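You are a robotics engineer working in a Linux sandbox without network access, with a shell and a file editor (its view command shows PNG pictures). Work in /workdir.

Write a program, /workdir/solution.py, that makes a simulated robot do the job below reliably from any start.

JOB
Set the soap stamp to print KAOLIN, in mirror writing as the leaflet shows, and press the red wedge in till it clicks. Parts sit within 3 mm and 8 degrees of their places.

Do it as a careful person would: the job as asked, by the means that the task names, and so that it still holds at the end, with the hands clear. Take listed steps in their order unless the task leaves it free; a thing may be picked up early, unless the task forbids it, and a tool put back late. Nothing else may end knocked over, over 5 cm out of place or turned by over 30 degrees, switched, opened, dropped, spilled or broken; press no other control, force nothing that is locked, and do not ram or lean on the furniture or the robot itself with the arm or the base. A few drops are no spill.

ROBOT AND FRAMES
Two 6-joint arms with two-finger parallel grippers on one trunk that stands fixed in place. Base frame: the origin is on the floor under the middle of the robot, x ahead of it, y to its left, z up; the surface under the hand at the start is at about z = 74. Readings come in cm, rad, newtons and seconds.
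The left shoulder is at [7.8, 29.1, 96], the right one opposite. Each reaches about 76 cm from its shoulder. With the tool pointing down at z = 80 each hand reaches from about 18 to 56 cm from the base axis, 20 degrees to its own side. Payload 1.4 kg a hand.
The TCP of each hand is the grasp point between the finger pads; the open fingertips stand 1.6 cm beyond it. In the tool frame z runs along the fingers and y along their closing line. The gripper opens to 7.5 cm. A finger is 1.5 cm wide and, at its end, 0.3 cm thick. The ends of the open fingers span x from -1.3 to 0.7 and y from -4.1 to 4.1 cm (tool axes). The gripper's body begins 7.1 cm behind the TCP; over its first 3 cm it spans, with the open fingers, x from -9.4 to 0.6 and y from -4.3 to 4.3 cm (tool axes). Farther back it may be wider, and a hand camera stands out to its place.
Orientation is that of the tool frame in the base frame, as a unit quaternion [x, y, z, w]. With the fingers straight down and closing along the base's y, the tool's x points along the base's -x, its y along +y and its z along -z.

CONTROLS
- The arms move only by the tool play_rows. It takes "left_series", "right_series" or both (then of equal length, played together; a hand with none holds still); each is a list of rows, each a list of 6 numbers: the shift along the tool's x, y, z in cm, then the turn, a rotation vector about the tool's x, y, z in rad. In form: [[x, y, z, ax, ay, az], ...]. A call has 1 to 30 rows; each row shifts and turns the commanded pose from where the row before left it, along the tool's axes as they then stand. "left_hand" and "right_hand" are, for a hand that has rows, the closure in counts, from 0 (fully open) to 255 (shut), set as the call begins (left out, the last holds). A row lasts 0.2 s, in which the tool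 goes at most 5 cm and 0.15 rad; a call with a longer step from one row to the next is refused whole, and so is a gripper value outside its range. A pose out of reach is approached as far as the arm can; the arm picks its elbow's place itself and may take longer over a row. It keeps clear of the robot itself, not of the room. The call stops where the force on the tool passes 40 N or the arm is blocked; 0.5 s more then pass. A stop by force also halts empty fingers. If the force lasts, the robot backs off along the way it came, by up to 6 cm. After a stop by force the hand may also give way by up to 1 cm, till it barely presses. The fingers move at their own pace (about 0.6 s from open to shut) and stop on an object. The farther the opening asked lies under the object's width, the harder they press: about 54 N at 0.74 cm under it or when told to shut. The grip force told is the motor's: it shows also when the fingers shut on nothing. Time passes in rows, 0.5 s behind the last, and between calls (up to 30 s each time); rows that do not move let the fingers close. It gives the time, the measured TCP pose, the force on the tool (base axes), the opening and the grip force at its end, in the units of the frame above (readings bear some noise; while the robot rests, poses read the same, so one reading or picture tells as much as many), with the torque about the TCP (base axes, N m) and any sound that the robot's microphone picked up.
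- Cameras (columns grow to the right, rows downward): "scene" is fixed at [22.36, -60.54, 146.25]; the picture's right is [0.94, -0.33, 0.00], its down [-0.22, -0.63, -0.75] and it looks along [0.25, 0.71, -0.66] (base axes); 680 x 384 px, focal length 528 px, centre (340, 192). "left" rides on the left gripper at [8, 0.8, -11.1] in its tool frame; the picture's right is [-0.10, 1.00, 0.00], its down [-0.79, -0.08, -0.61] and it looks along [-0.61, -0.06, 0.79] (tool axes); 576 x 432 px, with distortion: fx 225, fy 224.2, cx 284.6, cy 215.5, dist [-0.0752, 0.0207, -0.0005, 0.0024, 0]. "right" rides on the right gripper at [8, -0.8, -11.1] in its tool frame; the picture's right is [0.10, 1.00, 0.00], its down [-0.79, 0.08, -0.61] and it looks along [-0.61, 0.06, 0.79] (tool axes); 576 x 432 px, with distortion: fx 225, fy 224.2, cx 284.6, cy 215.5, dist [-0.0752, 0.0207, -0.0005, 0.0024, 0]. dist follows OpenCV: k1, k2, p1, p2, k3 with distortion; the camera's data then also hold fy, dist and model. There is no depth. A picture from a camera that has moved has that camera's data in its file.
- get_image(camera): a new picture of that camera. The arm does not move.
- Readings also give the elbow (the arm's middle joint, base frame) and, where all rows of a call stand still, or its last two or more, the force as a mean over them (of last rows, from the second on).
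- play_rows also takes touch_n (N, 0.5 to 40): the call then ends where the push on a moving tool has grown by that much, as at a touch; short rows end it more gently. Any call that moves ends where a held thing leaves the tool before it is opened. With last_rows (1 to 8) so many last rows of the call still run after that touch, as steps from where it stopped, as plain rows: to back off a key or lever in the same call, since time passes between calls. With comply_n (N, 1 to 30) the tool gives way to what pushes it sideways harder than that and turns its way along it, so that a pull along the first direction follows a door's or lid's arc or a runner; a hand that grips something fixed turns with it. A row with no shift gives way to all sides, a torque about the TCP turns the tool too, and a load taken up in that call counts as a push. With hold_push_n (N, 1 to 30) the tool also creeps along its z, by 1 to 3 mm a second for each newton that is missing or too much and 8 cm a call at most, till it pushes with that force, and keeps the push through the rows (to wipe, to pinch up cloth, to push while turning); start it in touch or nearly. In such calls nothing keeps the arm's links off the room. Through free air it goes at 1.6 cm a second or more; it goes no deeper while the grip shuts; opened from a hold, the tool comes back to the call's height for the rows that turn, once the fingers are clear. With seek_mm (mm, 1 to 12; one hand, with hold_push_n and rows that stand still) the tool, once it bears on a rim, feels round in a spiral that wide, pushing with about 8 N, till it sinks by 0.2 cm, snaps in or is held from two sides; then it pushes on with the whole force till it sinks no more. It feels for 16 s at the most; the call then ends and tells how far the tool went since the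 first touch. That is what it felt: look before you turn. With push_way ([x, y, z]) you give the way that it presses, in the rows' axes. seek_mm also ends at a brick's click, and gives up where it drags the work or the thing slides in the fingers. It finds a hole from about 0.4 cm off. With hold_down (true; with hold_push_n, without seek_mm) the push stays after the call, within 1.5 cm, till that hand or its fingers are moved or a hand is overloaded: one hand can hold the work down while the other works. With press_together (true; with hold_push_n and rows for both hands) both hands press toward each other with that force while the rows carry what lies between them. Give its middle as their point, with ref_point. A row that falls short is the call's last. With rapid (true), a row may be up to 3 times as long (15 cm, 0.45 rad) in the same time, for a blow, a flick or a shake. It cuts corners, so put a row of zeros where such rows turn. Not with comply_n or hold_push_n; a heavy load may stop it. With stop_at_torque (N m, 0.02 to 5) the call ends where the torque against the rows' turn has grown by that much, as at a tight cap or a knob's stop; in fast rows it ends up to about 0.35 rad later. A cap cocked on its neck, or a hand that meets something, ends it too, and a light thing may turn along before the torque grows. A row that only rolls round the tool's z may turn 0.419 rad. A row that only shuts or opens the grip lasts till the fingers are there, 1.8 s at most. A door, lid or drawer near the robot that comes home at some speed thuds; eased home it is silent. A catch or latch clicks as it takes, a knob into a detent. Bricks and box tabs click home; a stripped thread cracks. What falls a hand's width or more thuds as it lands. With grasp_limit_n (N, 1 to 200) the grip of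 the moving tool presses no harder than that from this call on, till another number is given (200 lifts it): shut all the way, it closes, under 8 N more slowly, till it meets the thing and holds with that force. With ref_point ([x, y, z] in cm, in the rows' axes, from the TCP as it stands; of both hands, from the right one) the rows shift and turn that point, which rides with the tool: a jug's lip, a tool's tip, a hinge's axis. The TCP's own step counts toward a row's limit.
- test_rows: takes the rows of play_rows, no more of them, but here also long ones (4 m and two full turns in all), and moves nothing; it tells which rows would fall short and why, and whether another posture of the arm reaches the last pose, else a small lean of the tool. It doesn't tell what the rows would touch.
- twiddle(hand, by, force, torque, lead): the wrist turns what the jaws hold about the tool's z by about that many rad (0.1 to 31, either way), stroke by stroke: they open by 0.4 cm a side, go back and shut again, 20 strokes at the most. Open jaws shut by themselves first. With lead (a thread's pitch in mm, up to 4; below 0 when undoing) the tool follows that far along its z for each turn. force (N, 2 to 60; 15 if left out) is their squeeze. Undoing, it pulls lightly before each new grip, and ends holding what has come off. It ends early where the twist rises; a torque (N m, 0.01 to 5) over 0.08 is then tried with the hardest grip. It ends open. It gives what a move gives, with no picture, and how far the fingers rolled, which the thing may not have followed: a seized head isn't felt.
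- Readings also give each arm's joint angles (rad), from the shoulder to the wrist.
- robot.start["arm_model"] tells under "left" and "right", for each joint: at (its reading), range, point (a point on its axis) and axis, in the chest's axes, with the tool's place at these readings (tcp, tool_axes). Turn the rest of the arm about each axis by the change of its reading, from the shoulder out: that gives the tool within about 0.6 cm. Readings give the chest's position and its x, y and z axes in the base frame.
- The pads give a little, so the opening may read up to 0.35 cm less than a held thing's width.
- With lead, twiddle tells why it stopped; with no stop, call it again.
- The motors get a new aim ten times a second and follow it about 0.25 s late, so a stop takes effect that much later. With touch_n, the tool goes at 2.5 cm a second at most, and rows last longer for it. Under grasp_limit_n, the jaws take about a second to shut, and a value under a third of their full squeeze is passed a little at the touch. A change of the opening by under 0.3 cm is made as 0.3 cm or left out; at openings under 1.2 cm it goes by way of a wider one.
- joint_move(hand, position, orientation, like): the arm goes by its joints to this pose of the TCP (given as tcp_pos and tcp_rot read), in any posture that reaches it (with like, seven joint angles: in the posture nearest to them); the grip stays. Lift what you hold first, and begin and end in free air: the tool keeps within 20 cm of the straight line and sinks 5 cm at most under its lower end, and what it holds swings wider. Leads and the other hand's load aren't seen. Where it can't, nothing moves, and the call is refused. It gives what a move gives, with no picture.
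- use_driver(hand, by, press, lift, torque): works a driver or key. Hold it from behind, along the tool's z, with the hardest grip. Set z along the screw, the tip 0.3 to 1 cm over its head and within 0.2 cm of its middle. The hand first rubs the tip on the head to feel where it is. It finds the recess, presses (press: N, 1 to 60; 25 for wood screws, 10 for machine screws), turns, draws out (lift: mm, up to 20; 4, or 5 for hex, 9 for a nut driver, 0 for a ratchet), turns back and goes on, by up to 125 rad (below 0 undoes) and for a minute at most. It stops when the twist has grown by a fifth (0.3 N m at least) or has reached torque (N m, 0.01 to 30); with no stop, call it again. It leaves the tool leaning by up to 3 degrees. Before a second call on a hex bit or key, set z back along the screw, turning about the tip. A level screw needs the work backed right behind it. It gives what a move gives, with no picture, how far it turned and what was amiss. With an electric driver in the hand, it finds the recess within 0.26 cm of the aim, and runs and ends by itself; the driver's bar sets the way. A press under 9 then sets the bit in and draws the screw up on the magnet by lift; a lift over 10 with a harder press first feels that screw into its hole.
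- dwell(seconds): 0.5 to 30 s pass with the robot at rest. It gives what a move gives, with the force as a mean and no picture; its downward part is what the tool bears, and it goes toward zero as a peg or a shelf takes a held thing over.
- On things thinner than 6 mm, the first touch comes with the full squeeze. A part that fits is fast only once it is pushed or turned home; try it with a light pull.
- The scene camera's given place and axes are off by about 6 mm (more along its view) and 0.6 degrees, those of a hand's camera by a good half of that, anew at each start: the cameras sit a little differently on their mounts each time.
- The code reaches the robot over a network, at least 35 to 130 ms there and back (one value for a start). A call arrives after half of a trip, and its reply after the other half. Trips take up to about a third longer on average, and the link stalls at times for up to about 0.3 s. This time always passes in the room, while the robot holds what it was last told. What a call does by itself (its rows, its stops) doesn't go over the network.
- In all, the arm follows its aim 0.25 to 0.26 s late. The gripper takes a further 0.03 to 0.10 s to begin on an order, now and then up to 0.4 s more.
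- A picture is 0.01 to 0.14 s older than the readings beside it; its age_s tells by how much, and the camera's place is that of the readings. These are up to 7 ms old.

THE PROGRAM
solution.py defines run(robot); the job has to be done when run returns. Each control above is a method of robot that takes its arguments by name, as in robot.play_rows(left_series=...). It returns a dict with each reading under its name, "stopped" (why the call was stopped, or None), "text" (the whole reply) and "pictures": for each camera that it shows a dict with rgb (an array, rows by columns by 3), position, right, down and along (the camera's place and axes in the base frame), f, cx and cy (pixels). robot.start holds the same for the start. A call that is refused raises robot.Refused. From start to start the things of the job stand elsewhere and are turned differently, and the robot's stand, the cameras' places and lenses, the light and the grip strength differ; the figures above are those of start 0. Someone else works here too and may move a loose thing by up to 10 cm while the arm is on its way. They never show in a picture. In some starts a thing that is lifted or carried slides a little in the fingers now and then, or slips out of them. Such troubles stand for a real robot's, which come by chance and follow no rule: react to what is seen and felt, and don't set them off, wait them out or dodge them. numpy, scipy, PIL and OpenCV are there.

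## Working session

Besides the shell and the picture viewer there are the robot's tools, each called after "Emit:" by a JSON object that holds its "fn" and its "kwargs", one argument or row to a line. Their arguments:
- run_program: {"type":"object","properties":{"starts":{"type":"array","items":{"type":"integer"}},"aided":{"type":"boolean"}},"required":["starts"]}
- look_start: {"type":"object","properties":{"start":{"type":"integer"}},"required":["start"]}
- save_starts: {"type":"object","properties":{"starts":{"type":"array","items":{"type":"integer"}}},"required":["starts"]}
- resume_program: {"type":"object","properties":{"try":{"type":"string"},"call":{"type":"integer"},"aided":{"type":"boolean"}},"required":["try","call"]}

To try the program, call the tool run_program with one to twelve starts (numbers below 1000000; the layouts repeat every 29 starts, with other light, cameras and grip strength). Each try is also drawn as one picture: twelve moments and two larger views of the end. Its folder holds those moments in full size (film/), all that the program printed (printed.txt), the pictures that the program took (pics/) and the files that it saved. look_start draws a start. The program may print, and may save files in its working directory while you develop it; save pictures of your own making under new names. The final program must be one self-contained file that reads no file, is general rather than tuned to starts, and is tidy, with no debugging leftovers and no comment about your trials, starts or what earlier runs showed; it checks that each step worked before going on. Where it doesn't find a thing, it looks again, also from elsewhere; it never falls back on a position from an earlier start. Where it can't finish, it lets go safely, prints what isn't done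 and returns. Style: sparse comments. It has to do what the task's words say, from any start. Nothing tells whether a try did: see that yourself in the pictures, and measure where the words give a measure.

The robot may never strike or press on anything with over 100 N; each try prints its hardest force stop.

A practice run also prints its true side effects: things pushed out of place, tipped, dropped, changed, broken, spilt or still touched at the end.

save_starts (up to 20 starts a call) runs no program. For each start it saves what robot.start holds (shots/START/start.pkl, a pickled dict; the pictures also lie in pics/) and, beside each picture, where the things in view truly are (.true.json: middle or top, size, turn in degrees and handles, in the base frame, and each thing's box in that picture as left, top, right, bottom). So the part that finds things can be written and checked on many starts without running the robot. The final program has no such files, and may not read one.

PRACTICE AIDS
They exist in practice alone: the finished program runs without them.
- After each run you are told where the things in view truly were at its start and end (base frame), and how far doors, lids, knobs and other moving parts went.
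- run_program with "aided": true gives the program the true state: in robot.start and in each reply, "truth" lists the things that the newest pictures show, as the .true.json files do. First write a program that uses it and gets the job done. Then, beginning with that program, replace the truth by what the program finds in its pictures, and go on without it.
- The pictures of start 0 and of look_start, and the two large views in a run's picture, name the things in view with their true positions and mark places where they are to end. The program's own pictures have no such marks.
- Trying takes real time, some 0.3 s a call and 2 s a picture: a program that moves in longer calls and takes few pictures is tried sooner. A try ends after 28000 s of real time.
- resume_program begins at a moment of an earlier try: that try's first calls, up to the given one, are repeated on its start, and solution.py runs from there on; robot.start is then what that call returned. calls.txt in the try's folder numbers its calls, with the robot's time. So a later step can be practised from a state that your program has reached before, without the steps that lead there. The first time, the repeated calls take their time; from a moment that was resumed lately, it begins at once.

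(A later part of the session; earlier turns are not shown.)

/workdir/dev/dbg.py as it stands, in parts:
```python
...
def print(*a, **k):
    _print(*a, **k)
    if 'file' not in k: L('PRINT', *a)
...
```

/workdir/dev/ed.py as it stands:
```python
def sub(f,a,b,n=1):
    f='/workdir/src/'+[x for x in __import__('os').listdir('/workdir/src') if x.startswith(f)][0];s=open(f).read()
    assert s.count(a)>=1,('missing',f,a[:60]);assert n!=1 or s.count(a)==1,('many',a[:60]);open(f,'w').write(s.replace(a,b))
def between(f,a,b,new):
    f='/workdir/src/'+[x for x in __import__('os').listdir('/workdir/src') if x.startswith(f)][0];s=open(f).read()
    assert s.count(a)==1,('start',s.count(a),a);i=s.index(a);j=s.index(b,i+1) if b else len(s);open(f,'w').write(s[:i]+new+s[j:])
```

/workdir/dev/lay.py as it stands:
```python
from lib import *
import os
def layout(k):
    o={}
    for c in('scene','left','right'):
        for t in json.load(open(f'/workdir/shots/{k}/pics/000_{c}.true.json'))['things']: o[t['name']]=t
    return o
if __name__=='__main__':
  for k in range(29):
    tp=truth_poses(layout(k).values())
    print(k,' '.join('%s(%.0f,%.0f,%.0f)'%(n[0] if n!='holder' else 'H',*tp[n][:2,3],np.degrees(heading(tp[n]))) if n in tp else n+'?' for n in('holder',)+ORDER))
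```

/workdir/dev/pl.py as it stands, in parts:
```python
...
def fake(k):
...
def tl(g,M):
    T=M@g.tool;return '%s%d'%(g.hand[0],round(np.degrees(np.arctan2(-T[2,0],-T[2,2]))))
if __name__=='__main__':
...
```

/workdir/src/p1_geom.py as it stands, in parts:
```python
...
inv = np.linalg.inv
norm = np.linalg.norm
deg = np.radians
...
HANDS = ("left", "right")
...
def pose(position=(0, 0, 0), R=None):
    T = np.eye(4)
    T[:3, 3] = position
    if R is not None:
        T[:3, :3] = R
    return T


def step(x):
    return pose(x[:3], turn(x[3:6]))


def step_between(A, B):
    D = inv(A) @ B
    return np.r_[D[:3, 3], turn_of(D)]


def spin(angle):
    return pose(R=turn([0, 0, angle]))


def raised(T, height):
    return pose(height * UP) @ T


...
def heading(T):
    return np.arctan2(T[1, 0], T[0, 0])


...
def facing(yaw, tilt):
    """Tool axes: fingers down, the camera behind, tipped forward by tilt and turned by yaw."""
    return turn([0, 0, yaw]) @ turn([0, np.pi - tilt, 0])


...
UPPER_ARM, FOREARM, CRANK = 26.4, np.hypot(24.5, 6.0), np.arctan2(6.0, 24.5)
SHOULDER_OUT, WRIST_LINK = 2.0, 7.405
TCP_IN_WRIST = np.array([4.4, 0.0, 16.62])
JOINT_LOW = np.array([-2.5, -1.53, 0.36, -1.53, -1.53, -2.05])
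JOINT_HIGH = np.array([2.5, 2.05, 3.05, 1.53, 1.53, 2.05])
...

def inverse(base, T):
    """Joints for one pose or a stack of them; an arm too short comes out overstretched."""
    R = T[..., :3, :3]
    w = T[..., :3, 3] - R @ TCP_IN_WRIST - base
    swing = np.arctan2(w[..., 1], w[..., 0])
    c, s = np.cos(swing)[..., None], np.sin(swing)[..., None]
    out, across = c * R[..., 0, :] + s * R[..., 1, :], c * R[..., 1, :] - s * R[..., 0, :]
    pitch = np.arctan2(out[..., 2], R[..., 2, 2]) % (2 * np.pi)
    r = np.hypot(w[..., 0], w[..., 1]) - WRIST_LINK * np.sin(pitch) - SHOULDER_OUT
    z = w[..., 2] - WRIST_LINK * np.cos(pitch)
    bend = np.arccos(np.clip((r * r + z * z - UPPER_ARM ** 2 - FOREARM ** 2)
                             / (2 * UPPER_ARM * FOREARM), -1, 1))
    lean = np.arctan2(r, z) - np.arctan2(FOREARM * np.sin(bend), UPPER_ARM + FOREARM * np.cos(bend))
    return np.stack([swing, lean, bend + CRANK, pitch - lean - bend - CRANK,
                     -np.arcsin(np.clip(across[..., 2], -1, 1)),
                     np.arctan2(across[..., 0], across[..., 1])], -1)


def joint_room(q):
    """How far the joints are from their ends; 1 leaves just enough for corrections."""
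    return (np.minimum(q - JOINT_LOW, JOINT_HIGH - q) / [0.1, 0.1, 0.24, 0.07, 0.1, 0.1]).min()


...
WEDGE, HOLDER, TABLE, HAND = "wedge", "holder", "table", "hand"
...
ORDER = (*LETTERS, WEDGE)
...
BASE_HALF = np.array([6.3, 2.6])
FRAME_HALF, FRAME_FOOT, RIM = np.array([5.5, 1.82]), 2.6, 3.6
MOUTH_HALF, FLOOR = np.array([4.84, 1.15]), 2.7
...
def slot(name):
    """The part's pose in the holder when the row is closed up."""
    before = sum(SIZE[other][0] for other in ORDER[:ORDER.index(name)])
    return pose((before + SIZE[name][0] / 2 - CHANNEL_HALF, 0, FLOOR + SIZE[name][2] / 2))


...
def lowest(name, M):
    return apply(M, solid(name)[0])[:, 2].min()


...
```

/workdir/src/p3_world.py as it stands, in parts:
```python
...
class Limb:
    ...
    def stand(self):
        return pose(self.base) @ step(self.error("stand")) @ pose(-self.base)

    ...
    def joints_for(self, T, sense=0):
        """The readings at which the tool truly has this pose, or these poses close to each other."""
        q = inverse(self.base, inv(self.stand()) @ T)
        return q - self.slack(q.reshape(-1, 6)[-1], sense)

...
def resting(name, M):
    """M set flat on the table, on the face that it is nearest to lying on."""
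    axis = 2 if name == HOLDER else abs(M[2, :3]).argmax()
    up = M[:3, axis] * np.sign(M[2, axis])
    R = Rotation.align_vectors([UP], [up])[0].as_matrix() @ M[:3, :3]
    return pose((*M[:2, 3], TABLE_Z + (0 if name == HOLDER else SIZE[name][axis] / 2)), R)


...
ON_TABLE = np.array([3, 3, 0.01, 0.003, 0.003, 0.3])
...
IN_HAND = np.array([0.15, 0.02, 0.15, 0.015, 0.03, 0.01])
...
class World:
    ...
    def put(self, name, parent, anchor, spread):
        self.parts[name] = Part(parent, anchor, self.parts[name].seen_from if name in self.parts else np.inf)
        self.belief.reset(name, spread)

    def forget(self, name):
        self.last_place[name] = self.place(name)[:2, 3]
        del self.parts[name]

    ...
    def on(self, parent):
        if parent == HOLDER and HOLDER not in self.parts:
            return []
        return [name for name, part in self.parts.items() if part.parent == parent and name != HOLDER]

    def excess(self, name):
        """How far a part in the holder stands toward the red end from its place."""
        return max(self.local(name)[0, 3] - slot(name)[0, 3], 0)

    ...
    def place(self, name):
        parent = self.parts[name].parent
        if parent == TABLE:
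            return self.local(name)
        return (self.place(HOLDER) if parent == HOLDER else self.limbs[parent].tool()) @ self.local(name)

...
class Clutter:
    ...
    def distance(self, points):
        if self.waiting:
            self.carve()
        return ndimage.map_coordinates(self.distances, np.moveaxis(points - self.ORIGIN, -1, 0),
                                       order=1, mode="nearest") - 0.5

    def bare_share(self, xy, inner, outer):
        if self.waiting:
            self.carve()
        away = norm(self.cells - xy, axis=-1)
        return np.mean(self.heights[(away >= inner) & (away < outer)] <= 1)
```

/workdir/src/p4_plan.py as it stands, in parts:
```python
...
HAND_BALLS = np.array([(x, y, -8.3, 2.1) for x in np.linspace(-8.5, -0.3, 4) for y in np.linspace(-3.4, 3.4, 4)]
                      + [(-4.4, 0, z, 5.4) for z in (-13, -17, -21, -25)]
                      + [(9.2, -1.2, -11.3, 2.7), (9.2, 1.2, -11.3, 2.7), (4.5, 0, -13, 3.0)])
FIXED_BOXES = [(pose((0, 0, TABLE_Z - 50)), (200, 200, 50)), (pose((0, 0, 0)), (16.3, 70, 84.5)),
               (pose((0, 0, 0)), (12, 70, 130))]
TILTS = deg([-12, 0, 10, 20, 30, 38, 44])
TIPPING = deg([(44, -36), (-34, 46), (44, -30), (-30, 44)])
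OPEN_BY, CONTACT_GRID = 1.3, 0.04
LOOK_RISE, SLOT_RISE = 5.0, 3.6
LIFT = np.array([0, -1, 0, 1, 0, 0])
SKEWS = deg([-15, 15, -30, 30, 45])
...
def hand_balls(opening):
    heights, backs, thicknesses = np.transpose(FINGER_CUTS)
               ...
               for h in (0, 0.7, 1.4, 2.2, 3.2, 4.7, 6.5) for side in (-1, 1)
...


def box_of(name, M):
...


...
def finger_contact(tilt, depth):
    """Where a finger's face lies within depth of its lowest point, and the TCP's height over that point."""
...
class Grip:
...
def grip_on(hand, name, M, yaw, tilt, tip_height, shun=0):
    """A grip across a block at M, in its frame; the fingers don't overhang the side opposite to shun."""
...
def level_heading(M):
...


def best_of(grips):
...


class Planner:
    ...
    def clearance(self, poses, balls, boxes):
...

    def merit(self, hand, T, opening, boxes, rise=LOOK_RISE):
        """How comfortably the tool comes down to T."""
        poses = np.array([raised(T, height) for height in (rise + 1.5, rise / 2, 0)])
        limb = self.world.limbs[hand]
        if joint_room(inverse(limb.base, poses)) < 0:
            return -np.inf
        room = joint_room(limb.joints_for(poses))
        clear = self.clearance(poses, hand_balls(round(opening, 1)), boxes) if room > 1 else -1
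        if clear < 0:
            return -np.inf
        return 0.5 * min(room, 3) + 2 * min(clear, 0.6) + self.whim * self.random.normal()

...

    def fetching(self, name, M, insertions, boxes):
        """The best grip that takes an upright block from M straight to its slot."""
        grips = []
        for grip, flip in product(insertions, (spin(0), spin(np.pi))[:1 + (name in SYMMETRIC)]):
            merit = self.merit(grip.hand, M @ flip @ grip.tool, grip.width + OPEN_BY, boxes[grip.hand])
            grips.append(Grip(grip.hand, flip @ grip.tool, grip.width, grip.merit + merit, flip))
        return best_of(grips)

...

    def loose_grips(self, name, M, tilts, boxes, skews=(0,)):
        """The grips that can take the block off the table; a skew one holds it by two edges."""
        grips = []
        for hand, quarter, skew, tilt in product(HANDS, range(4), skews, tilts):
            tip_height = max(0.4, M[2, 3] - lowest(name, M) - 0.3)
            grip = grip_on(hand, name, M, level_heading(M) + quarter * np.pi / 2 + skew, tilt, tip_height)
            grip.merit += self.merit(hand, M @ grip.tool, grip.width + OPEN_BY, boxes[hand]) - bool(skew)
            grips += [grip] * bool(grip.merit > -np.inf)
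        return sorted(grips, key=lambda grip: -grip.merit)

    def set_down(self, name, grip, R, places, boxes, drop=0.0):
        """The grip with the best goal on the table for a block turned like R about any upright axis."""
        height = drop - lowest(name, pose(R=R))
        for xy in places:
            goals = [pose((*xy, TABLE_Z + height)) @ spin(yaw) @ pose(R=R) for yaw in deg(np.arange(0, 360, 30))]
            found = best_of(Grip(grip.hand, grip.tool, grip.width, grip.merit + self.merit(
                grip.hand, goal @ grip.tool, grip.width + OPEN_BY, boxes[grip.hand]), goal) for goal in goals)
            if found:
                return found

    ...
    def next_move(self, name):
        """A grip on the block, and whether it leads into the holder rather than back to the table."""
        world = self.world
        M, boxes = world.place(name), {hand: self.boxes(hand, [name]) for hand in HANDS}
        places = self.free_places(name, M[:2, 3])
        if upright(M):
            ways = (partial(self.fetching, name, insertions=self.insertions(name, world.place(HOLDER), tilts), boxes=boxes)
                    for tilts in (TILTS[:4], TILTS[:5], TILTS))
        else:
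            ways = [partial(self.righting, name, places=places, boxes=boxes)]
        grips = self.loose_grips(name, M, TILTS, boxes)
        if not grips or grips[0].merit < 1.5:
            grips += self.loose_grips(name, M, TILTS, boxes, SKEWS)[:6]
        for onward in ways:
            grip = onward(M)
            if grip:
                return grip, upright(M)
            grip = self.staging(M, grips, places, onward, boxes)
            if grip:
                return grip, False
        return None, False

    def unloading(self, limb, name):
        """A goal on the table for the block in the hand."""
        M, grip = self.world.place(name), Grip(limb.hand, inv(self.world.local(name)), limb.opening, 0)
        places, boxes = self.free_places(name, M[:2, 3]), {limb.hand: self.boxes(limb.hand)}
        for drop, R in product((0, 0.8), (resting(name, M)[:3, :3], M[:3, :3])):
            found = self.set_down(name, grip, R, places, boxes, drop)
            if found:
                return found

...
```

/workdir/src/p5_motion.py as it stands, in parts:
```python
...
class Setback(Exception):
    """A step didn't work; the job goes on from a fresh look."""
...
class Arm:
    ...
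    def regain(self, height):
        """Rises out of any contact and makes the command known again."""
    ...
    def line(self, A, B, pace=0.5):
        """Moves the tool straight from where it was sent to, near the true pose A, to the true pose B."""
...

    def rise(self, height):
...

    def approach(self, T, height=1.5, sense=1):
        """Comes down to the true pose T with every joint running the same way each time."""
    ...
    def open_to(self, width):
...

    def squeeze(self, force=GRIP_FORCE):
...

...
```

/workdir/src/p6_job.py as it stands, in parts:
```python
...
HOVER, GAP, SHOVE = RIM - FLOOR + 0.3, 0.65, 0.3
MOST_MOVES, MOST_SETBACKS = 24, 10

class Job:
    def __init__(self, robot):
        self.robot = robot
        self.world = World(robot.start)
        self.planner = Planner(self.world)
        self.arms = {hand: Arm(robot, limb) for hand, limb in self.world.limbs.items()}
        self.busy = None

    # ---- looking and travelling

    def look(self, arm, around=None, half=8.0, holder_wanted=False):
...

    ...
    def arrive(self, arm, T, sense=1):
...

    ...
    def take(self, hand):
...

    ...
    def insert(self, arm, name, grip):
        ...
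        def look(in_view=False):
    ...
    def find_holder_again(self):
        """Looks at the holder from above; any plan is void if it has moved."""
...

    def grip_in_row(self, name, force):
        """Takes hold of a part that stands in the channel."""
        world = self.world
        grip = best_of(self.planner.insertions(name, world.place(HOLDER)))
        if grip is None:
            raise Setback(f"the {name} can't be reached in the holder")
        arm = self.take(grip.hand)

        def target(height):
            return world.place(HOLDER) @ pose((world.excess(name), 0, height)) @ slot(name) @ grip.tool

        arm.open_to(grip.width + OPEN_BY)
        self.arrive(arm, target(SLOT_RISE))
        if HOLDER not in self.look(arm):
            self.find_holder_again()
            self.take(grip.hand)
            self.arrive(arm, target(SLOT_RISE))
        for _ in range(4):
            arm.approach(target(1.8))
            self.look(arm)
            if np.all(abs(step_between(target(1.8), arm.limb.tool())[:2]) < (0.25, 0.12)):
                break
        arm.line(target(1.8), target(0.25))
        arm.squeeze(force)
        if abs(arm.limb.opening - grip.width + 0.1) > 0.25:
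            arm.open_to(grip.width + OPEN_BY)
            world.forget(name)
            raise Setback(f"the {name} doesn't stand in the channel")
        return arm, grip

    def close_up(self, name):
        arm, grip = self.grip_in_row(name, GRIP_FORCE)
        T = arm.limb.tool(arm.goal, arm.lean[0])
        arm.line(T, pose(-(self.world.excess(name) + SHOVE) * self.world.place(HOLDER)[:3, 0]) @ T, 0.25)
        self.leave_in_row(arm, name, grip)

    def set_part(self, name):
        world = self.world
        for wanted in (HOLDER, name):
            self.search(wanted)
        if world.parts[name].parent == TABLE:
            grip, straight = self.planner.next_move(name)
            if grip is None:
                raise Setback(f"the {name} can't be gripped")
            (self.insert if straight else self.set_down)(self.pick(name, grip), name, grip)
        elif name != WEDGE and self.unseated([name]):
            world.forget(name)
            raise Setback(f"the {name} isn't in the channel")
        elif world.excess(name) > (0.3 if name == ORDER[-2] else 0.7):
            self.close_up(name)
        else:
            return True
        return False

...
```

```bash
cd /workdir && cat > tmp/e.py <<'E'
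import sys; sys.path.insert(0,'dev')
from ed import *
sub('p1','''def inverse(base, T):
    """Joints for one pose or a stack of them; an arm too short comes out overstretched."""
''','''def forearm(base, q):
    """Points along the forearm, from its middle to the wrist."""
    fore, lengths = q[1] + q[2] - CRANK, np.array([0.5, 0.75, 1]) * FOREARM
    out = SHOULDER_OUT + UPPER_ARM * np.sin(q[1]) + lengths * np.sin(fore)
    return base + np.c_[out * np.cos(q[0]), out * np.sin(q[0]), UPPER_ARM * np.cos(q[1]) + lengths * np.cos(fore)]


def inverse(base, T, least_bend=0.0):
    """Joints for one pose or a stack of them; an arm too short stays short at the same height."""
''')
sub('p1','''    bend = np.arccos(np.clip((r * r + z * z - UPPER_ARM ** 2 - FOREARM ** 2)
                             / (2 * UPPER_ARM * FOREARM), -1, 1))
''','''    squares, twice = UPPER_ARM ** 2 + FOREARM ** 2, 2 * UPPER_ARM * FOREARM
    r = np.minimum(r, np.sqrt(np.maximum(squares + twice * np.cos(least_bend) - z * z, 0)))
    bend = np.arccos(np.clip((r * r + z * z - squares) / twice, -1, 1))
''')
sub('p1','JOINT_LOW = ','LEAST_BEND = 0.2\nJOINT_LOW = ')
sub('p3','q = inverse(self.base, inv(self.stand()) @ T)','q = inverse(self.base, inv(self.stand()) @ T, LEAST_BEND)')
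sub('p4','''                      + [(9.2, -1.2, -11.3, 2.7), (9.2, 1.2, -11.3, 2.7), (4.5, 0, -13, 3.0)])''',
'''                      + [(x, y, z, 2.05) for x, z in ((9.65, -11.3), (7.75, -12.7)) for y in (-1.3, 1.3)]
                      + [(4.5, 0, -13, 3.0)])
FOREARM_RADIUS = 4.5''')
sub('p4','TIPPING = ','FAR_TILTS = deg([44, 48, 50, 52])\nTIPPING = ')
sub('p4','LOOK_RISE, SLOT_RISE = 5.0, 3.6','LOOK_RISE, SLOT_RISE, CARRY_RISE = 5.0, 3.6, 6.5\nROOMY, TIGHT, STRETCHED = 1.8, 1.0, 0.2')
between('p4','    def merit(self','    def fetching(','''    def merit(self, hand, T, opening, boxes, rise=LOOK_RISE, least_room=TIGHT):
        """How comfortably the tool comes down to T."""
        poses = np.array([raised(T, height) for height in (rise + 1.5, rise / 2, 0)])
        limb = self.world.limbs[hand]
        if joint_room(inverse(limb.base, poses, LEAST_BEND)) < 0:
            return -np.inf
        q = limb.joints_for(poses)
        room, short = joint_room(q), norm((limb.tool(q[-1], 0) - T)[:3, 3])
        if room < least_room or short > 0.5:
            return -np.inf
        clear = min(self.clearance(poses, hand_balls(round(opening, 1)), boxes),
                    self.world.clutter.distance(forearm(limb.base, q[-1])).min() - FOREARM_RADIUS)
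        if clear < 0:
            return -np.inf
        return 0.5 * min(room, 3) + 2 * min(clear, 0.6) - 5 * short + self.whim * self.random.normal()

    def insertions(self, name, holder, tilts=TILTS, least_room=TIGHT):
        """The grips with which the part can be set into a holder at this pose."""
        grips, M = [], holder @ slot(name)
        for hand in HANDS:
            boxes = self.boxes(hand, [HOLDER, name] + self.world.on(HOLDER))
            for side, tilt in product((1, -1), tilts):
                grip = grip_on(hand, name, M, heading(M) + np.pi * (side < 0), tilt,
                               RIM - FLOOR + 0.22, side * (name != ORDER[0]))
                grip.merit += self.merit(hand, M @ grip.tool, grip.width + OPEN_BY, boxes, SLOT_RISE, least_room)
                grip.merit += 0.12 * side * slot(name)[0, 3]
                grip.goal = np.eye(4)
                grips += [grip] * bool(grip.merit > -np.inf)
        return grips

''')
between('p4','    def loose_grips(','    def set_down(','''    def loose_grips(self, name, M, tilts, boxes, skews=(0,), far=False):
        """The grips that can take the block off the table; a skew one holds it by two edges."""
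        grips = []
        tip_height = max(0.4, M[2, 3] - lowest(name, M) + (0.15 if far else -0.3))
        for hand, quarter, skew, tilt in product(HANDS, range(4), skews, tilts):
            grip = grip_on(hand, name, M, level_heading(M) + quarter * np.pi / 2 + skew, tilt, tip_height)
            grip.merit += self.merit(hand, M @ grip.tool, grip.width + OPEN_BY, boxes[hand],
                                     least_room=STRETCHED if far else TIGHT) - bool(skew)
            grips += [grip] * bool(grip.merit > -np.inf)
        return sorted(grips, key=lambda grip: -grip.merit)

''')
sub('p4','''            ways = (partial(self.fetching, name, insertions=self.insertions(name, world.place(HOLDER), tilts), boxes=boxes)
                    for tilts in (TILTS[:4], TILTS[:5], TILTS))
''','''            ways = (partial(self.fetching, name, insertions=self.insertions(name, world.place(HOLDER), *ease), boxes=boxes)
                    for ease in ((TILTS[:4], ROOMY), (TILTS[:5], ROOMY), (TILTS, TIGHT)))
''')
sub('p4','''            grips += self.loose_grips(name, M, TILTS, boxes, SKEWS)[:6]
''','''            grips += self.loose_grips(name, M, TILTS, boxes, SKEWS)[:6]
        grips = grips or self.loose_grips(name, M, FAR_TILTS, boxes, (0, *SKEWS), far=True)[:6]
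''')
sub('p4','''    def unloading(self''','''    def handy(self, holder, tilts):
        """Whether the whole row can be set with ease into a holder at this pose."""
        return all(self.insertions(name, holder, tilts, ROOMY) for name in ORDER)

    def holder_grips(self, ignore):
        """Grips across the holder's base or, failing those, on an end wall of its empty channel."""
        M, grips = self.world.place(HOLDER), []
        holds = [(x, yaw, 2 * BASE_HALF[1], 0.9, FRAME_FOOT) for x in (-4.4, -2.2, 0, 2.2, 4.4) for yaw in (0, np.pi)]
        if not self.world.on(HOLDER):
            holds += [(x * (FRAME_HALF[0] + MOUTH_HALF[0]) / 2, y * np.pi / 2, FRAME_HALF[0] - MOUTH_HALF[0], FLOOR + 0.1, RIM)
                      for x, y in product((-1, 1), repeat=2)]
        for hand in HANDS:
            boxes = self.boxes(hand, ignore)
            for (x, yaw, width, low, high), tilt in product(holds, TILTS):
                xs, tcp_height = finger_contact(tilt, round(high - low, 1))
                tool = pose((x, 0, 0)) @ spin(yaw) @ pose((-(xs.min() + xs.max()) / 2, 0, low + tcp_height), facing(0, tilt))
                merit = self.merit(hand, M @ tool, width + OPEN_BY, boxes, CARRY_RISE) + width - abs(x) / 2 - 3 * tilt ** 2
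                if merit > -np.inf and self.clearance((M @ tool)[None], HAND_BALLS, [box_of(HOLDER, M)]) > 0:
                    grips.append(Grip(hand, tool, width, merit))
        return sorted(grips, key=lambda grip: -grip.merit)

    def carrying(self):
        """A grip and a goal that bring the holder, in a straight line, to a handy and open place."""
        world = self.world
        M, ignore = world.place(HOLDER), [HOLDER] + world.on(HOLDER)
        boxes = {hand: self.boxes(hand, ignore) for hand in HANDS}
        body = np.array([(x, y, 1.3, 2.2) for x in np.linspace(-5.5, 5.5, 6) for y in (-1.5, 1.5)])
        goals = [pose((x - M[0, 3], y - M[1, 3], 0)) @ M @ spin(yaw)
                 for x, y, yaw in product(range(33, 52, 3), range(-21, 31, 3), deg(np.arange(-60, 61, 20)))]

        def appeal(goal):
            room = self.clearance(goal[None], body, boxes[HANDS[0]][len(FIXED_BOXES):])
            way = step_between(M, goal)
            if room < 1.5 or norm(way[:3]) < 6 or world.clutter.bare_share(goal[:2, 3], 0, 7) < 1:
                return -np.inf
            return min(room, 5) - 0.15 * norm(way[:3]) - abs(way[5]) - 0.2 * norm((goal[:2, 3] - (40, 0)) * (1, 0.3))

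        def passable(grip, goal):
            A, B = raised(M @ grip.tool, CARRY_RISE), raised(goal @ grip.tool, CARRY_RISE)
            path = np.array([A @ step(step_between(A, B) * share) for share in np.linspace(0, 1, 15)])
            return (self.merit(grip.hand, goal @ grip.tool, grip.width + OPEN_BY, boxes[grip.hand], CARRY_RISE) > -np.inf
                    and joint_room(world.limbs[grip.hand].joints_for(path)) > TIGHT
                    and self.clearance(path, hand_balls(round(grip.width, 1)), boxes[grip.hand]) > 0
                    and self.clearance(path @ inv(grip.tool), body, boxes[grip.hand]) > 0.5)

        ranked = sorted(((appeal(goal), k) for k, goal in enumerate(goals)), reverse=True)
        for grip, (merit, k) in product(self.holder_grips(ignore)[:6], ranked[:40]):
            if merit > -np.inf and passable(grip, goals[k]) and self.handy(goals[k], TILTS[1:4]):
                return Grip(grip.hand, grip.tool, grip.width, merit, goals[k])

    def unloading(self''')
between('p6','    def grip_in_row(','    def close_up(','''    def grip_at_holder(self, hand, tool, width, force):
        """Closes the fingers at this pose in the holder; tells whether they hold a thing of this width."""
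        world, arm = self.world, self.take(hand)

        def target(height=0.0):
            return raised(world.place(HOLDER) @ tool, height)

        arm.open_to(width + OPEN_BY)
        self.arrive(arm, target(SLOT_RISE))
        if HOLDER not in self.look(arm):
            self.find_holder_again()
            self.arrive(self.take(hand), target(SLOT_RISE))
        for _ in range(4):
            arm.approach(target(1.6))
            self.look(arm)
            if np.all(abs(step_between(target(1.6), arm.limb.tool())[:2]) < (0.2, 0.12)):
                break
        arm.line(target(1.6), target())
        if arm.limb.tool()[2, 3] > target(0.45)[2, 3]:
            raise Setback("the fingers met something at the holder")
        arm.squeeze(force)
        if abs(arm.limb.opening - width + 0.1) < 0.25:
            return True
        arm.open_to(width + OPEN_BY)
        return False

    def grip_in_row(self, name, force):
        """Takes hold of a part that stands in the channel."""
        world = self.world
        grip = best_of(self.planner.insertions(name, world.place(HOLDER)))
        if grip is None:
            raise Setback(f"the {name} can't be reached in the holder")
        tool = pose((world.excess(name), 0, 0.25)) @ slot(name) @ grip.tool
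        if not self.grip_at_holder(grip.hand, tool, grip.width, force):
            world.forget(name)
            raise Setback(f"the {name} doesn't stand in the channel")
        return self.busy, grip

    def move_holder(self):
        """Carries the holder to a handier place; tells whether there was a way to."""
        world = self.world
        grip = self.planner.carrying() if self.holder_moves < MOST_HOLDER_MOVES else None
        if grip is None:
            return False
        self.holder_moves += 1
        if not self.grip_at_holder(grip.hand, grip.tool, grip.width, 200):
            raise Setback("the fingers missed the holder")
        arm, A, B = self.busy, world.place(HOLDER) @ grip.tool, grip.goal @ grip.tool
        try:
            arm.line(A, raised(A, CARRY_RISE))
            arm.line(raised(A, CARRY_RISE), raised(B, CARRY_RISE), 0.8)
            arm.line(raised(B, CARRY_RISE), B)
        finally:
            if arm.command is None:
                arm.regain(0)
                arm.rise(B[2, 3] - arm.limb.tool()[2, 3] if arm.limb.opening > 0.3 else 0)
            world.put(HOLDER, TABLE, resting(HOLDER, arm.limb.tool() @ inv(grip.tool)), ON_TABLE)
            arm.open_to(grip.width + OPEN_BY)
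            arm.rise(LOOK_RISE)
        self.find_holder_again()
        return True

''')
sub('p6','''            grip, straight = self.planner.next_move(name)
            if grip is None:
                raise Setback(f"the {name} can't be gripped")
''','''            if not self.planner.handy(world.place(HOLDER), TILTS[:5]) and self.move_holder():
                return False
            grip, straight = self.planner.next_move(name)
            if grip is None:
                self.move_holder()
                raise Setback(f"the {name} can't be gripped")
''')
sub('p6','MOST_MOVES, MOST_SETBACKS = 24, 10','MOST_MOVES, MOST_SETBACKS, MOST_HOLDER_MOVES = 24, 10, 4')
sub('p6','        self.busy = None\n\n    # ---- looking','        self.busy, self.holder_moves = None, 0\n\n    # ---- looking')
E
python3 tmp/e.py; cat > tmp/t.py <<'E'
import sys;sys.path.insert(0,'dev')
from pl import *
for k in range(29):
    w=fake(k);p=Planner(w);H=w.place(HOLDER);t=time.time();o=[]
    if not p.handy(H,TILTS[:5]) or k==27:
        g=p.carrying()
        if g:
            o.append('CARRY %s w%.1f x%.1f to %s %.0f %.1fs'%(tl(g,H),g.width,g.tool[0,3],g.goal[:2,3],np.degrees(heading(g.goal)),time.time()-t))
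            if k!=27:w.put(HOLDER,TABLE,g.goal,ON_TABLE)
        else:o.append('NOCARRY')
    for n in ORDER:
        g,direct=p.next_move(n)
        o.append(n[0]+':'+('NONE' if not g else ('' if direct else '*')+tl(g,w.place(n))+'(%.0f)'%g.merit))
        w.put(n,HOLDER,slot(n),IN_HAND)
    print(k,' '.join(o),'%.1fs'%(time.time()-t))
E
sed -i 's/np.arctan2(-T\[2,0\],-T\[2,2\])/np.arctan2(-T[2,0],-T[2,2])/' dev/pl.py; python3 tmp/t.py
```

```text
0 N:l10(8) I:r10(7) L:r10(7) O:*l38(13) A:l0(6) K:r0(6) w:*r10(12) 0.9s
1 N:*r38(14) I:*l38(13) L:l20(7) O:r20(7) A:*l30(14) K:r20(7) w:l20(6) 1.0s
2 N:l20(8) I:l10(7) L:l20(7) O:r-12(6) A:l20(7) K:*l30(14) w:*l38(13) 0.8s
3 N:l10(8) I:l20(7) L:*l10(14) O:*l38(13) A:l10(7) K:l20(6) w:l10(7) 0.8s
4 N:l10(7) I:*r10(13) L:*r44(12) O:l20(7) A:l20(7) K:l20(6) w:*l20(14) 1.5s
5 N:*l30(14) I:*r10(13) L:l20(6) O:l20(6) A:*r20(14) K:*r30(13) w:*r30(11) 1.3s
6 N:*l20(13) I:*r38(10) L:l0(7) O:*l30(14) A:r20(6) K:l10(7) w:l20(7) 1.0s
7 N:l20(8) I:l20(7) L:*r20(14) O:*l30(14) A:l10(7) K:l10(7) w:l10(7) 0.8s
8 N:l20(7) I:*r30(13) L:l20(7) O:r20(7) A:*l30(14) K:l10(7) w:*l44(12) 1.1s
9 N:l10(6) I:*l38(12) L:l20(6) O:l10(7) A:*l10(14) K:l20(7) w:l10(8) 0.8s
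10 N:l10(8) I:l20(6) L:l10(7) O:l20(7) A:l0(6) K:l10(7) w:l10(8) 0.7s
11 CARRY l-12 w5.2 x1.1 to [33.  9.] -101 0.4s N:r20(8) I:r20(7) L:r20(7) O:r10(7) A:l20(7) K:*r-12(12) w:l20(8) 1.2s
12 CARRY l44 w0.7 x-5.2 to [42.  0.] -98 0.4s N:l20(6) I:l10(7) L:l10(6) O:l10(7) A:*l30(14) K:l20(7) w:l20(8) 0.9s
13 N:r10(7) I:r20(6) L:*l20(14) O:r10(7) A:*r30(14) K:r10(7) w:*l30(13) 1.0s
14 N:r0(7) I:l20(6) L:*r38(12) O:r20(7) A:*l10(14) K:*l10(14) w:r30(6) 2.9s
15 N:l0(6) I:l10(7) L:l10(7) O:*l38(13) A:*l38(13) K:*r10(15) w:*l10(14) 1.3s
16 N:*l50(7) I:r20(5) L:r20(7) O:r10(7) A:*l10(14) K:*l10(15) w:*l10(14) 1.7s
17 N:r0(6) I:r10(7) L:*r10(14) O:*l20(14) A:r20(7) K:*r38(13) w:*l30(14) 1.1s
18 N:l10(8) I:l10(7) L:l20(6) O:l10(7) A:l10(7) K:*l44(12) w:l10(7) 0.6s
19 CARRY l38 w5.2 x0.4 to [39.  0.] 121 0.4s N:l20(7) I:l10(7) L:l20(7) O:l10(7) A:l10(7) K:l10(7) w:*l44(12) 1.3s
20 N:l10(8) I:*l30(13) L:*l30(13) O:l10(7) A:l20(6) K:l10(7) w:l-12(4) 0.7s
21 N:l10(8) I:*l30(13) L:l10(7) O:l10(7) A:*l38(13) K:*l0(14) w:l10(7) 1.0s
22 N:l20(7) I:*l30(13) L:*l38(13) O:*r10(14) A:l10(7) K:*r20(13) w:*l30(14) 1.3s
23 N:r10(7) I:r20(6) L:l20(7) O:l20(7) A:*r38(12) K:*l30(14) w:r20(7) 1.0s
24 N:l10(7) I:*r20(13) L:*l38(11) O:l20(6) A:l20(7) K:*l30(13) w:l20(6) 1.1s
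25 N:l10(8) I:r10(7) L:l20(7) O:*l30(14) A:*l10(14) K:r20(7) w:r20(8) 1.0s
26 N:l30(7) I:*r44(11) L:l20(7) O:l20(7) A:*r10(14) K:*r20(14) w:l20(6) 2.2s
27 CARRY l20 w5.2 x0.6 to [39. -3.] 152 0.5s N:l20(7) I:l20(7) L:*l30(14) O:l20(6) A:l20(7) K:*l50(9) w:*l44(12) 1.4s
28 N:l10(8) I:l20(6) L:*l10(14) O:l10(7) A:*l0(14) K:*l20(14) w:r10(6) 1.1s
```

```bash
cd /workdir; ls; wc -l src/*.py; cat dev/mk.sh; dev/mk.sh dev/dbg.py; python3 -m py_compile solution.py && echo ok; cat src/p6_job.py
```

```text
dev
pics
runs
shots
solution.py
src
start0
tmp
   224 src/p1_geom.py
   491 src/p2_vision.py
   522 src/p3_world.py
   355 src/p4_plan.py
   125 src/p5_motion.py
   411 src/p6_job.py
  2128 total
#!/bin/bash
# usage: mk.sh extra-files...   builds solution.py from src + extras
cd /workdir; cat src/p*.py "$@" > solution.py
ok


# ---------------------------------------------------------------- the job

HOVER, GAP, SHOVE = RIM - FLOOR + 0.3, 0.65, 0.3
MOST_MOVES, MOST_SETBACKS, MOST_HOLDER_MOVES = 24, 10, 4


class Job:
    def __init__(self, robot):
        self.robot = robot
        self.world = World(robot.start)
        self.planner = Planner(self.world)
        self.arms = {hand: Arm(robot, limb) for hand, limb in self.world.limbs.items()}
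        self.busy, self.holder_moves = None, 0

    # ---- looking and travelling

    def look(self, arm, around=None, half=8.0, holder_wanted=False):
        picture = self.robot.get_image(camera=arm.hand)["pictures"][arm.hand]
        area = None if around is None else (np.array(around[:2]), np.broadcast_to(half, 2))
        return self.world.observe(arm.hand, picture, area, holder_wanted)

    def travel(self, arm, T):
        if self.planner.hemmed_in(arm.limb):
            arm.rise(3)
        waypoints = self.planner.route(arm.limb, arm.limb.joints_for(T))
        if waypoints is None:
            raise Setback("no clear way")
        arm.drive(waypoints, 3.5, pause=1)

    def arrive(self, arm, T, sense=1):
        self.travel(arm, raised(T, 1.5))
        arm.approach(T, sense=sense)

    def park(self):
        if self.busy:
            self.travel(self.busy, high_pose(self.busy.hand, *PARK))
            self.busy = None

    def take(self, hand):
        if self.busy is not self.arms[hand]:
            self.park()
            self.busy = self.arms[hand]
        return self.busy

    def survey(self):
        for hand, arm in self.arms.items():
            self.world.observe(hand, self.robot.start["pictures"][hand], WORK_AREA, True)
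            arm.regain(0)
            arm.drive([arm.limb.joints_for(high_pose(hand, *PARK))], 3.5)
        for hand, arm in self.arms.items():
            for entry in SURVEY:
                arm.drive([arm.limb.joints_for(high_pose(hand, *entry))], 3.5, pause=1)
                self.look(arm, *WORK_AREA, True)
            arm.drive([arm.limb.joints_for(high_pose(hand, *PARK))], 3.5)

    def inspect(self, xy, distance, bearing=None, half=12.0):
        """Looks at a place with whichever hand sees it best; tells which parts showed, or None if neither can."""
        loaded = [hand for hand in HANDS if self.world.on(hand)]
        views = {hand: self.planner.viewpoint(hand, np.array([*xy, TABLE_Z + 1.5]), distance, bearing)
                 for hand in loaded or HANDS}
        hand = max(views, key=lambda hand: views[hand][0] + (self.arms[hand] is self.busy))
        if views[hand][1] is None:
            return None
        arm = self.take(hand)
        self.arrive(arm, views[hand][1])
        return self.look(arm, xy, half, True)

    def examine(self, name, xy):
        """Looks at a thing from three sides, to tell whether it is this part and how it lies."""
        world, sightings = self.world, []
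        for bearing in (0, 1.7, -1.7):
            seen = self.inspect(xy, 19, bearing, 6.0)
            if seen is None:
                continue
            near = [other for other in seen if other != HOLDER and norm(world.place(other)[:2, 3] - xy) < 2]
            if set(near) - {WEDGE} or (near and name != WEDGE):
                return
            if not sightings:
                spots = [world.place(other)[:2, 3] for other in near] + [s for s in world.spots if norm(s - xy) < 2]
                if not spots:
                    return
                xy = spots[0]
            sightings.append(world.sighting(self.busy.limb))
        if sightings and not world.see_fallen(name, xy, sightings) and name in world.parts:
            world.forget(name)

    def search(self, name):
        """Looks round where the part was last, then over the whole table."""
        world = self.world
        if name in world.parts:
            return
        last = world.last_place.get(name, WORK_AREA[0])
        grid = sorted(product((32, 47, 60), (-16, 0, 16, 30)), key=lambda xy: norm(xy - last))
        examined = []
        for xy in [last] * (name in world.last_place) + [np.array(xy, float) for xy in grid]:
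            self.inspect(xy, 30, half=16.0)
            if name == WEDGE and name in world.parts and name in world.last_place:
                self.examine(name, world.place(name)[:2, 3])
            for spot in sorted(world.strays(), key=lambda spot: norm(spot - xy)):
                if name in world.parts or name == HOLDER or norm(spot - xy) > 14:
                    break
                if all(norm(spot - old) > 2.5 for old in examined):
                    examined.append(spot)
                    self.examine(name, spot)
            if name in world.parts:
                return
        raise Lost(f"the {name} isn't to be found")

    # ---- handling

    def pick(self, name, grip):
        world, arm = self.world, self.take(grip.hand)
        planned = world.place(name)

        def target():
            return world.place(name) @ grip.tool

        def check(shown):
            if not shown:
                if name in world.parts:
                    world.forget(name)
                raise Setback(f"the {name} isn't where it was")
            moved = step_between(planned, flipped_like(name, world.place(name), planned))
            if norm(moved[:3]) > 1.5 or norm(moved[3:]) > 0.2:
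                raise Setback(f"the {name} has moved")

        arm.open_to(grip.width + OPEN_BY)
        self.arrive(arm, raised(target(), LOOK_RISE))
        check(name in self.look(arm, planned[:3, 3], 7.0) or world.track(arm.limb, name, TABLE if upright(planned) else HAND))
        for _ in range(4):
            arm.approach(raised(target(), 2.0))
            self.look(arm)
            check(world.track(arm.limb, name, HAND))
            miss = inv(target())[:3, :3] @ (arm.limb.tool() - raised(target(), 2.0))[:3, 3]
            if np.all(abs(miss) < (0.17, 0.3, 0.2)):
                break
        arm.line(raised(target(), 2.0), target())
        if arm.limb.tool()[2, 3] > target()[2, 3] + 0.5:
            raise Setback(f"the fingers met something over the {name}")
        arm.squeeze()
        if not SIZE[name].min() - 0.3 < arm.limb.opening < grip.width + 0.2:
            arm.open_to(grip.width + OPEN_BY)
            world.forget(name)
            raise Setback(f"the fingers missed the {name}")
        world.attach(arm.limb, name)
        arm.rise(LOOK_RISE)
        return arm

    def has_slid(self, name, grip):
        held = self.world.local(name)
        slid = step_between(flipped_like(name, inv(grip.tool), held), held)
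        return norm(slid[:3]) > 0.7 or norm(slid[3:]) > 0.25

    def release(self, arm, name, parent, width):
        self.world.detach(name, parent)
        arm.open_to(width + OPEN_BY)
        arm.rise(LOOK_RISE)

    def set_down(self, arm, name, grip):
        world = self.world

        def target():
            T = grip.goal @ grip.tool
            return raised(T, lowest(name, grip.goal) - lowest(name, T @ world.local(name)))

        self.arrive(arm, raised(target(), LOOK_RISE))
        self.look(arm, grip.goal[:3, 3])
        if self.has_slid(name, grip):
            raise Setback(f"the {name} has slid in the fingers")
        arm.approach(raised(target(), 1.5))
        arm.line(raised(target(), 1.5), raised(target(), -0.15))
        self.release(arm, name, TABLE, grip.width)

    def insert(self, arm, name, grip):
        world = self.world
        gap = min(world.row_excess(name) + 0.2, 0.35) if name == WEDGE else world.row_excess(name) + GAP
        landing = 0 if name == WEDGE else gap
        asides = [(0, 0), (0.15, 0), (0, 0.2), (0, -0.2), (-0.15, 0)]
        arm.clicked = False

        def target(along, height):
            place = pose(np.add((along, 0, height), (*asides[0], 0))) @ slot(name)
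            return world.place(HOLDER) @ place @ grip.goal @ inv(world.local(name))

        def miss():
            """How far the block's foot is from its place."""
            foot = apply(inv(world.place(HOLDER)) @ world.place(name), -SIZE[name][2] / 2 * UP)
            return foot - (slot(name)[0, 3], 0, FLOOR) - (*asides[0], 0)

        def look(in_view=False):
            seen = self.look(arm)
            if (in_view and name not in seen) or self.has_slid(name, grip):
                raise Setback(f"the {name} doesn't sit right in the fingers")
            for last in ORDER[:ORDER.index(name)][-1:] * (HOLDER in seen):
                world.see_seated(arm.limb, last)
            return HOLDER in seen

        sense = np.sign(arm.limb.joints_for(target(0, 0))[0] - arm.limb.joints_for(target(1, 0))[0])
        self.arrive(arm, target(gap, SLOT_RISE), sense)
        if not look(True):
            self.find_holder_again()
            self.arrive(arm, target(gap, SLOT_RISE), sense)
            look()
        for _ in range(12):
            arm.approach(target(gap, HOVER), sense=sense)
            if not look() and world.holder_due:
                self.find_holder_again()
                self.arrive(arm, target(gap, SLOT_RISE), sense)
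            elif abs(miss()[1]) < 0.1 and abs(miss()[0] - gap) < 0.2:
                arm.line(target(gap, HOVER), target(landing, 0.1))
                world.belief.loosen(HOLDER, NUDGED / 3)
                if miss()[2] < 0.55:
                    break
                asides.append(asides.pop(0))
        else:
            raise Setback(f"the {name} doesn't go into the channel")
        if name != WEDGE:
            arm.line(target(gap, 0.1), target(-SHOVE, 0.05), 0.25)
        self.leave_in_row(arm, name, grip)

    def leave_in_row(self, arm, name, grip):
        self.world.belief.loosen(HOLDER, NUDGED)
        self.release(arm, name, HOLDER, grip.width)

    def unseated(self, letters):
        """Which of these letters don't show in the row, from here or from above."""
        seen = self.look(self.busy)
        for bearing in (None, 0, 1.5, -1.5, "done"):
            if HOLDER in seen:
                letters = [name for name in letters if not self.world.see_seated(self.busy.limb, name)]
            if not letters or bearing == "done":
                return letters
            seen = self.inspect(self.world.place(HOLDER)[:2, 3], 24, bearing) or ()

    def find_holder_again(self):
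        """Looks at the holder from above; any plan is void if it has moved."""
        before = self.world.place(HOLDER)
        if HOLDER not in (self.inspect(before[:2, 3], 28) or ()):
            self.world.forget(HOLDER)
            raise Setback("the holder isn't where it was")
        moved = step_between(before, self.world.place(HOLDER))
        if norm(moved[:3]) > 1.5 or norm(moved[3:]) > 0.2:
            raise Setback("the holder has moved")

    def grip_at_holder(self, hand, tool, width, force):
        """Closes the fingers at this pose in the holder; tells whether they hold a thing of this width."""
        world, arm = self.world, self.take(hand)

        def target(height=0.0):
            return raised(world.place(HOLDER) @ tool, height)

        arm.open_to(width + OPEN_BY)
        self.arrive(arm, target(SLOT_RISE))
        if HOLDER not in self.look(arm):
            self.find_holder_again()
            self.arrive(self.take(hand), target(SLOT_RISE))
        for _ in range(4):
            arm.approach(target(1.6))
            self.look(arm)
            if np.all(abs(step_between(target(1.6), arm.limb.tool())[:2]) < (0.2, 0.12)):
                break
        arm.line(target(1.6), target())
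        if arm.limb.tool()[2, 3] > target(0.45)[2, 3]:
            raise Setback("the fingers met something at the holder")
        arm.squeeze(force)
        if abs(arm.limb.opening - width + 0.1) < 0.25:
            return True
        arm.open_to(width + OPEN_BY)
        return False

    def grip_in_row(self, name, force):
        """Takes hold of a part that stands in the channel."""
        world = self.world
        grip = best_of(self.planner.insertions(name, world.place(HOLDER)))
        if grip is None:
            raise Setback(f"the {name} can't be reached in the holder")
        tool = pose((world.excess(name), 0, 0.25)) @ slot(name) @ grip.tool
        if not self.grip_at_holder(grip.hand, tool, grip.width, force):
            world.forget(name)
            raise Setback(f"the {name} doesn't stand in the channel")
        return self.busy, grip

    def move_holder(self):
        """Carries the holder to a handier place; tells whether there was a way to."""
        world = self.world
        grip = self.planner.carrying() if self.holder_moves < MOST_HOLDER_MOVES else None
        if grip is None:
            return False
        self.holder_moves += 1
        if not self.grip_at_holder(grip.hand, grip.tool, grip.width, 200):
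            raise Setback("the fingers missed the holder")
        arm, A, B = self.busy, world.place(HOLDER) @ grip.tool, grip.goal @ grip.tool
        try:
            arm.line(A, raised(A, CARRY_RISE))
            arm.line(raised(A, CARRY_RISE), raised(B, CARRY_RISE), 0.8)
            arm.line(raised(B, CARRY_RISE), B)
        finally:
            if arm.command is None:
                arm.regain(0)
                arm.rise(B[2, 3] - arm.limb.tool()[2, 3] if arm.limb.opening > 0.3 else 0)
            world.put(HOLDER, TABLE, resting(HOLDER, arm.limb.tool() @ inv(grip.tool)), ON_TABLE)
            arm.open_to(grip.width + OPEN_BY)
            arm.rise(LOOK_RISE)
        self.find_holder_again()
        return True

    def close_up(self, name):
        arm, grip = self.grip_in_row(name, GRIP_FORCE)
        T = arm.limb.tool(arm.goal, arm.lean[0])
        arm.line(T, pose(-(self.world.excess(name) + SHOVE) * self.world.place(HOLDER)[:3, 0]) @ T, 0.25)
        self.leave_in_row(arm, name, grip)

    def set_part(self, name):
        world = self.world
        for wanted in (HOLDER, name):
            self.search(wanted)
        if world.parts[name].parent == TABLE:
            if not self.planner.handy(world.place(HOLDER), TILTS[:5]) and self.move_holder():
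                return False
            grip, straight = self.planner.next_move(name)
            if grip is None:
                self.move_holder()
                raise Setback(f"the {name} can't be gripped")
            (self.insert if straight else self.set_down)(self.pick(name, grip), name, grip)
        elif name != WEDGE and self.unseated([name]):
            world.forget(name)
            raise Setback(f"the {name} isn't in the channel")
        elif world.excess(name) > (0.3 if name == ORDER[-2] else 0.7):
            self.close_up(name)
        else:
            return True
        return False

    def lock(self):
        """Sets the wedge and pushes it home, held by its sides so that it can't tip."""
        if not self.set_part(WEDGE):
            return False
        if not self.busy.clicked:
            arm, grip = self.grip_in_row(WEDGE, 200)
            arm.press(grip.width + OPEN_BY)
            self.leave_in_row(arm, WEDGE, grip)
            if not arm.clicked:
                raise Setback("the wedge didn't click")
        return True

    def recover(self):
        """Gets the busy hand free and empty."""
        arm, world = self.busy, self.world
        if arm is None:
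            return
        if arm.command is None:
            arm.regain(2.5)
        elif arm.limb.tool()[2, 3] < TABLE_Z + 6:
            arm.rise(3)
        for name in world.on(arm.hand):
            if arm.limb.opening < 0.7:
                world.forget(name)
                arm.open_to(4)
                continue
            grip = self.planner.unloading(arm.limb, name)
            if grip is None:
                raise Setback(f"the {name} can't be set down")
            self.set_down(arm, name, grip)

    def persist(self, step, *arguments):
        """Repeats a step until it tells that it is done."""
        setbacks = 0
        for _ in range(MOST_MOVES):
            self.planner.whim = 0.15 * max(setbacks - 1, 0)
            try:
                self.recover()
                if step(*arguments):
                    return True
            except (Setback, self.robot.Refused) as trouble:
                print("Setback:", trouble)
                setbacks += 5 if isinstance(trouble, Lost) else 1
                if setbacks >= MOST_SETBACKS:
                    break
        return False

    def withdraw(self):
        self.park()
        return True

    def proofread(self):
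        wrong = self.unseated(list(LETTERS))
        if wrong:
            print("Not done: these letters don't show in their places:", *wrong)
        else:
            print("Done: the stamp reads KAOLIN in mirror writing, and the wedge has clicked.")
        return True

    def run(self):
        self.survey()
        for k, name in enumerate(LETTERS):
            if not self.persist(self.set_part, name):
                print("Not done: the wedge, and the letters", *LETTERS[k:])
                break
        else:
            if self.persist(self.lock):
                self.persist(self.proofread)
            else:
                print("Not done: the letters are set, but the wedge hasn't clicked.")
        if not self.persist(self.withdraw):
            print("Not done: a hand isn't clear.")


def run(robot):
    Job(robot).run()
```

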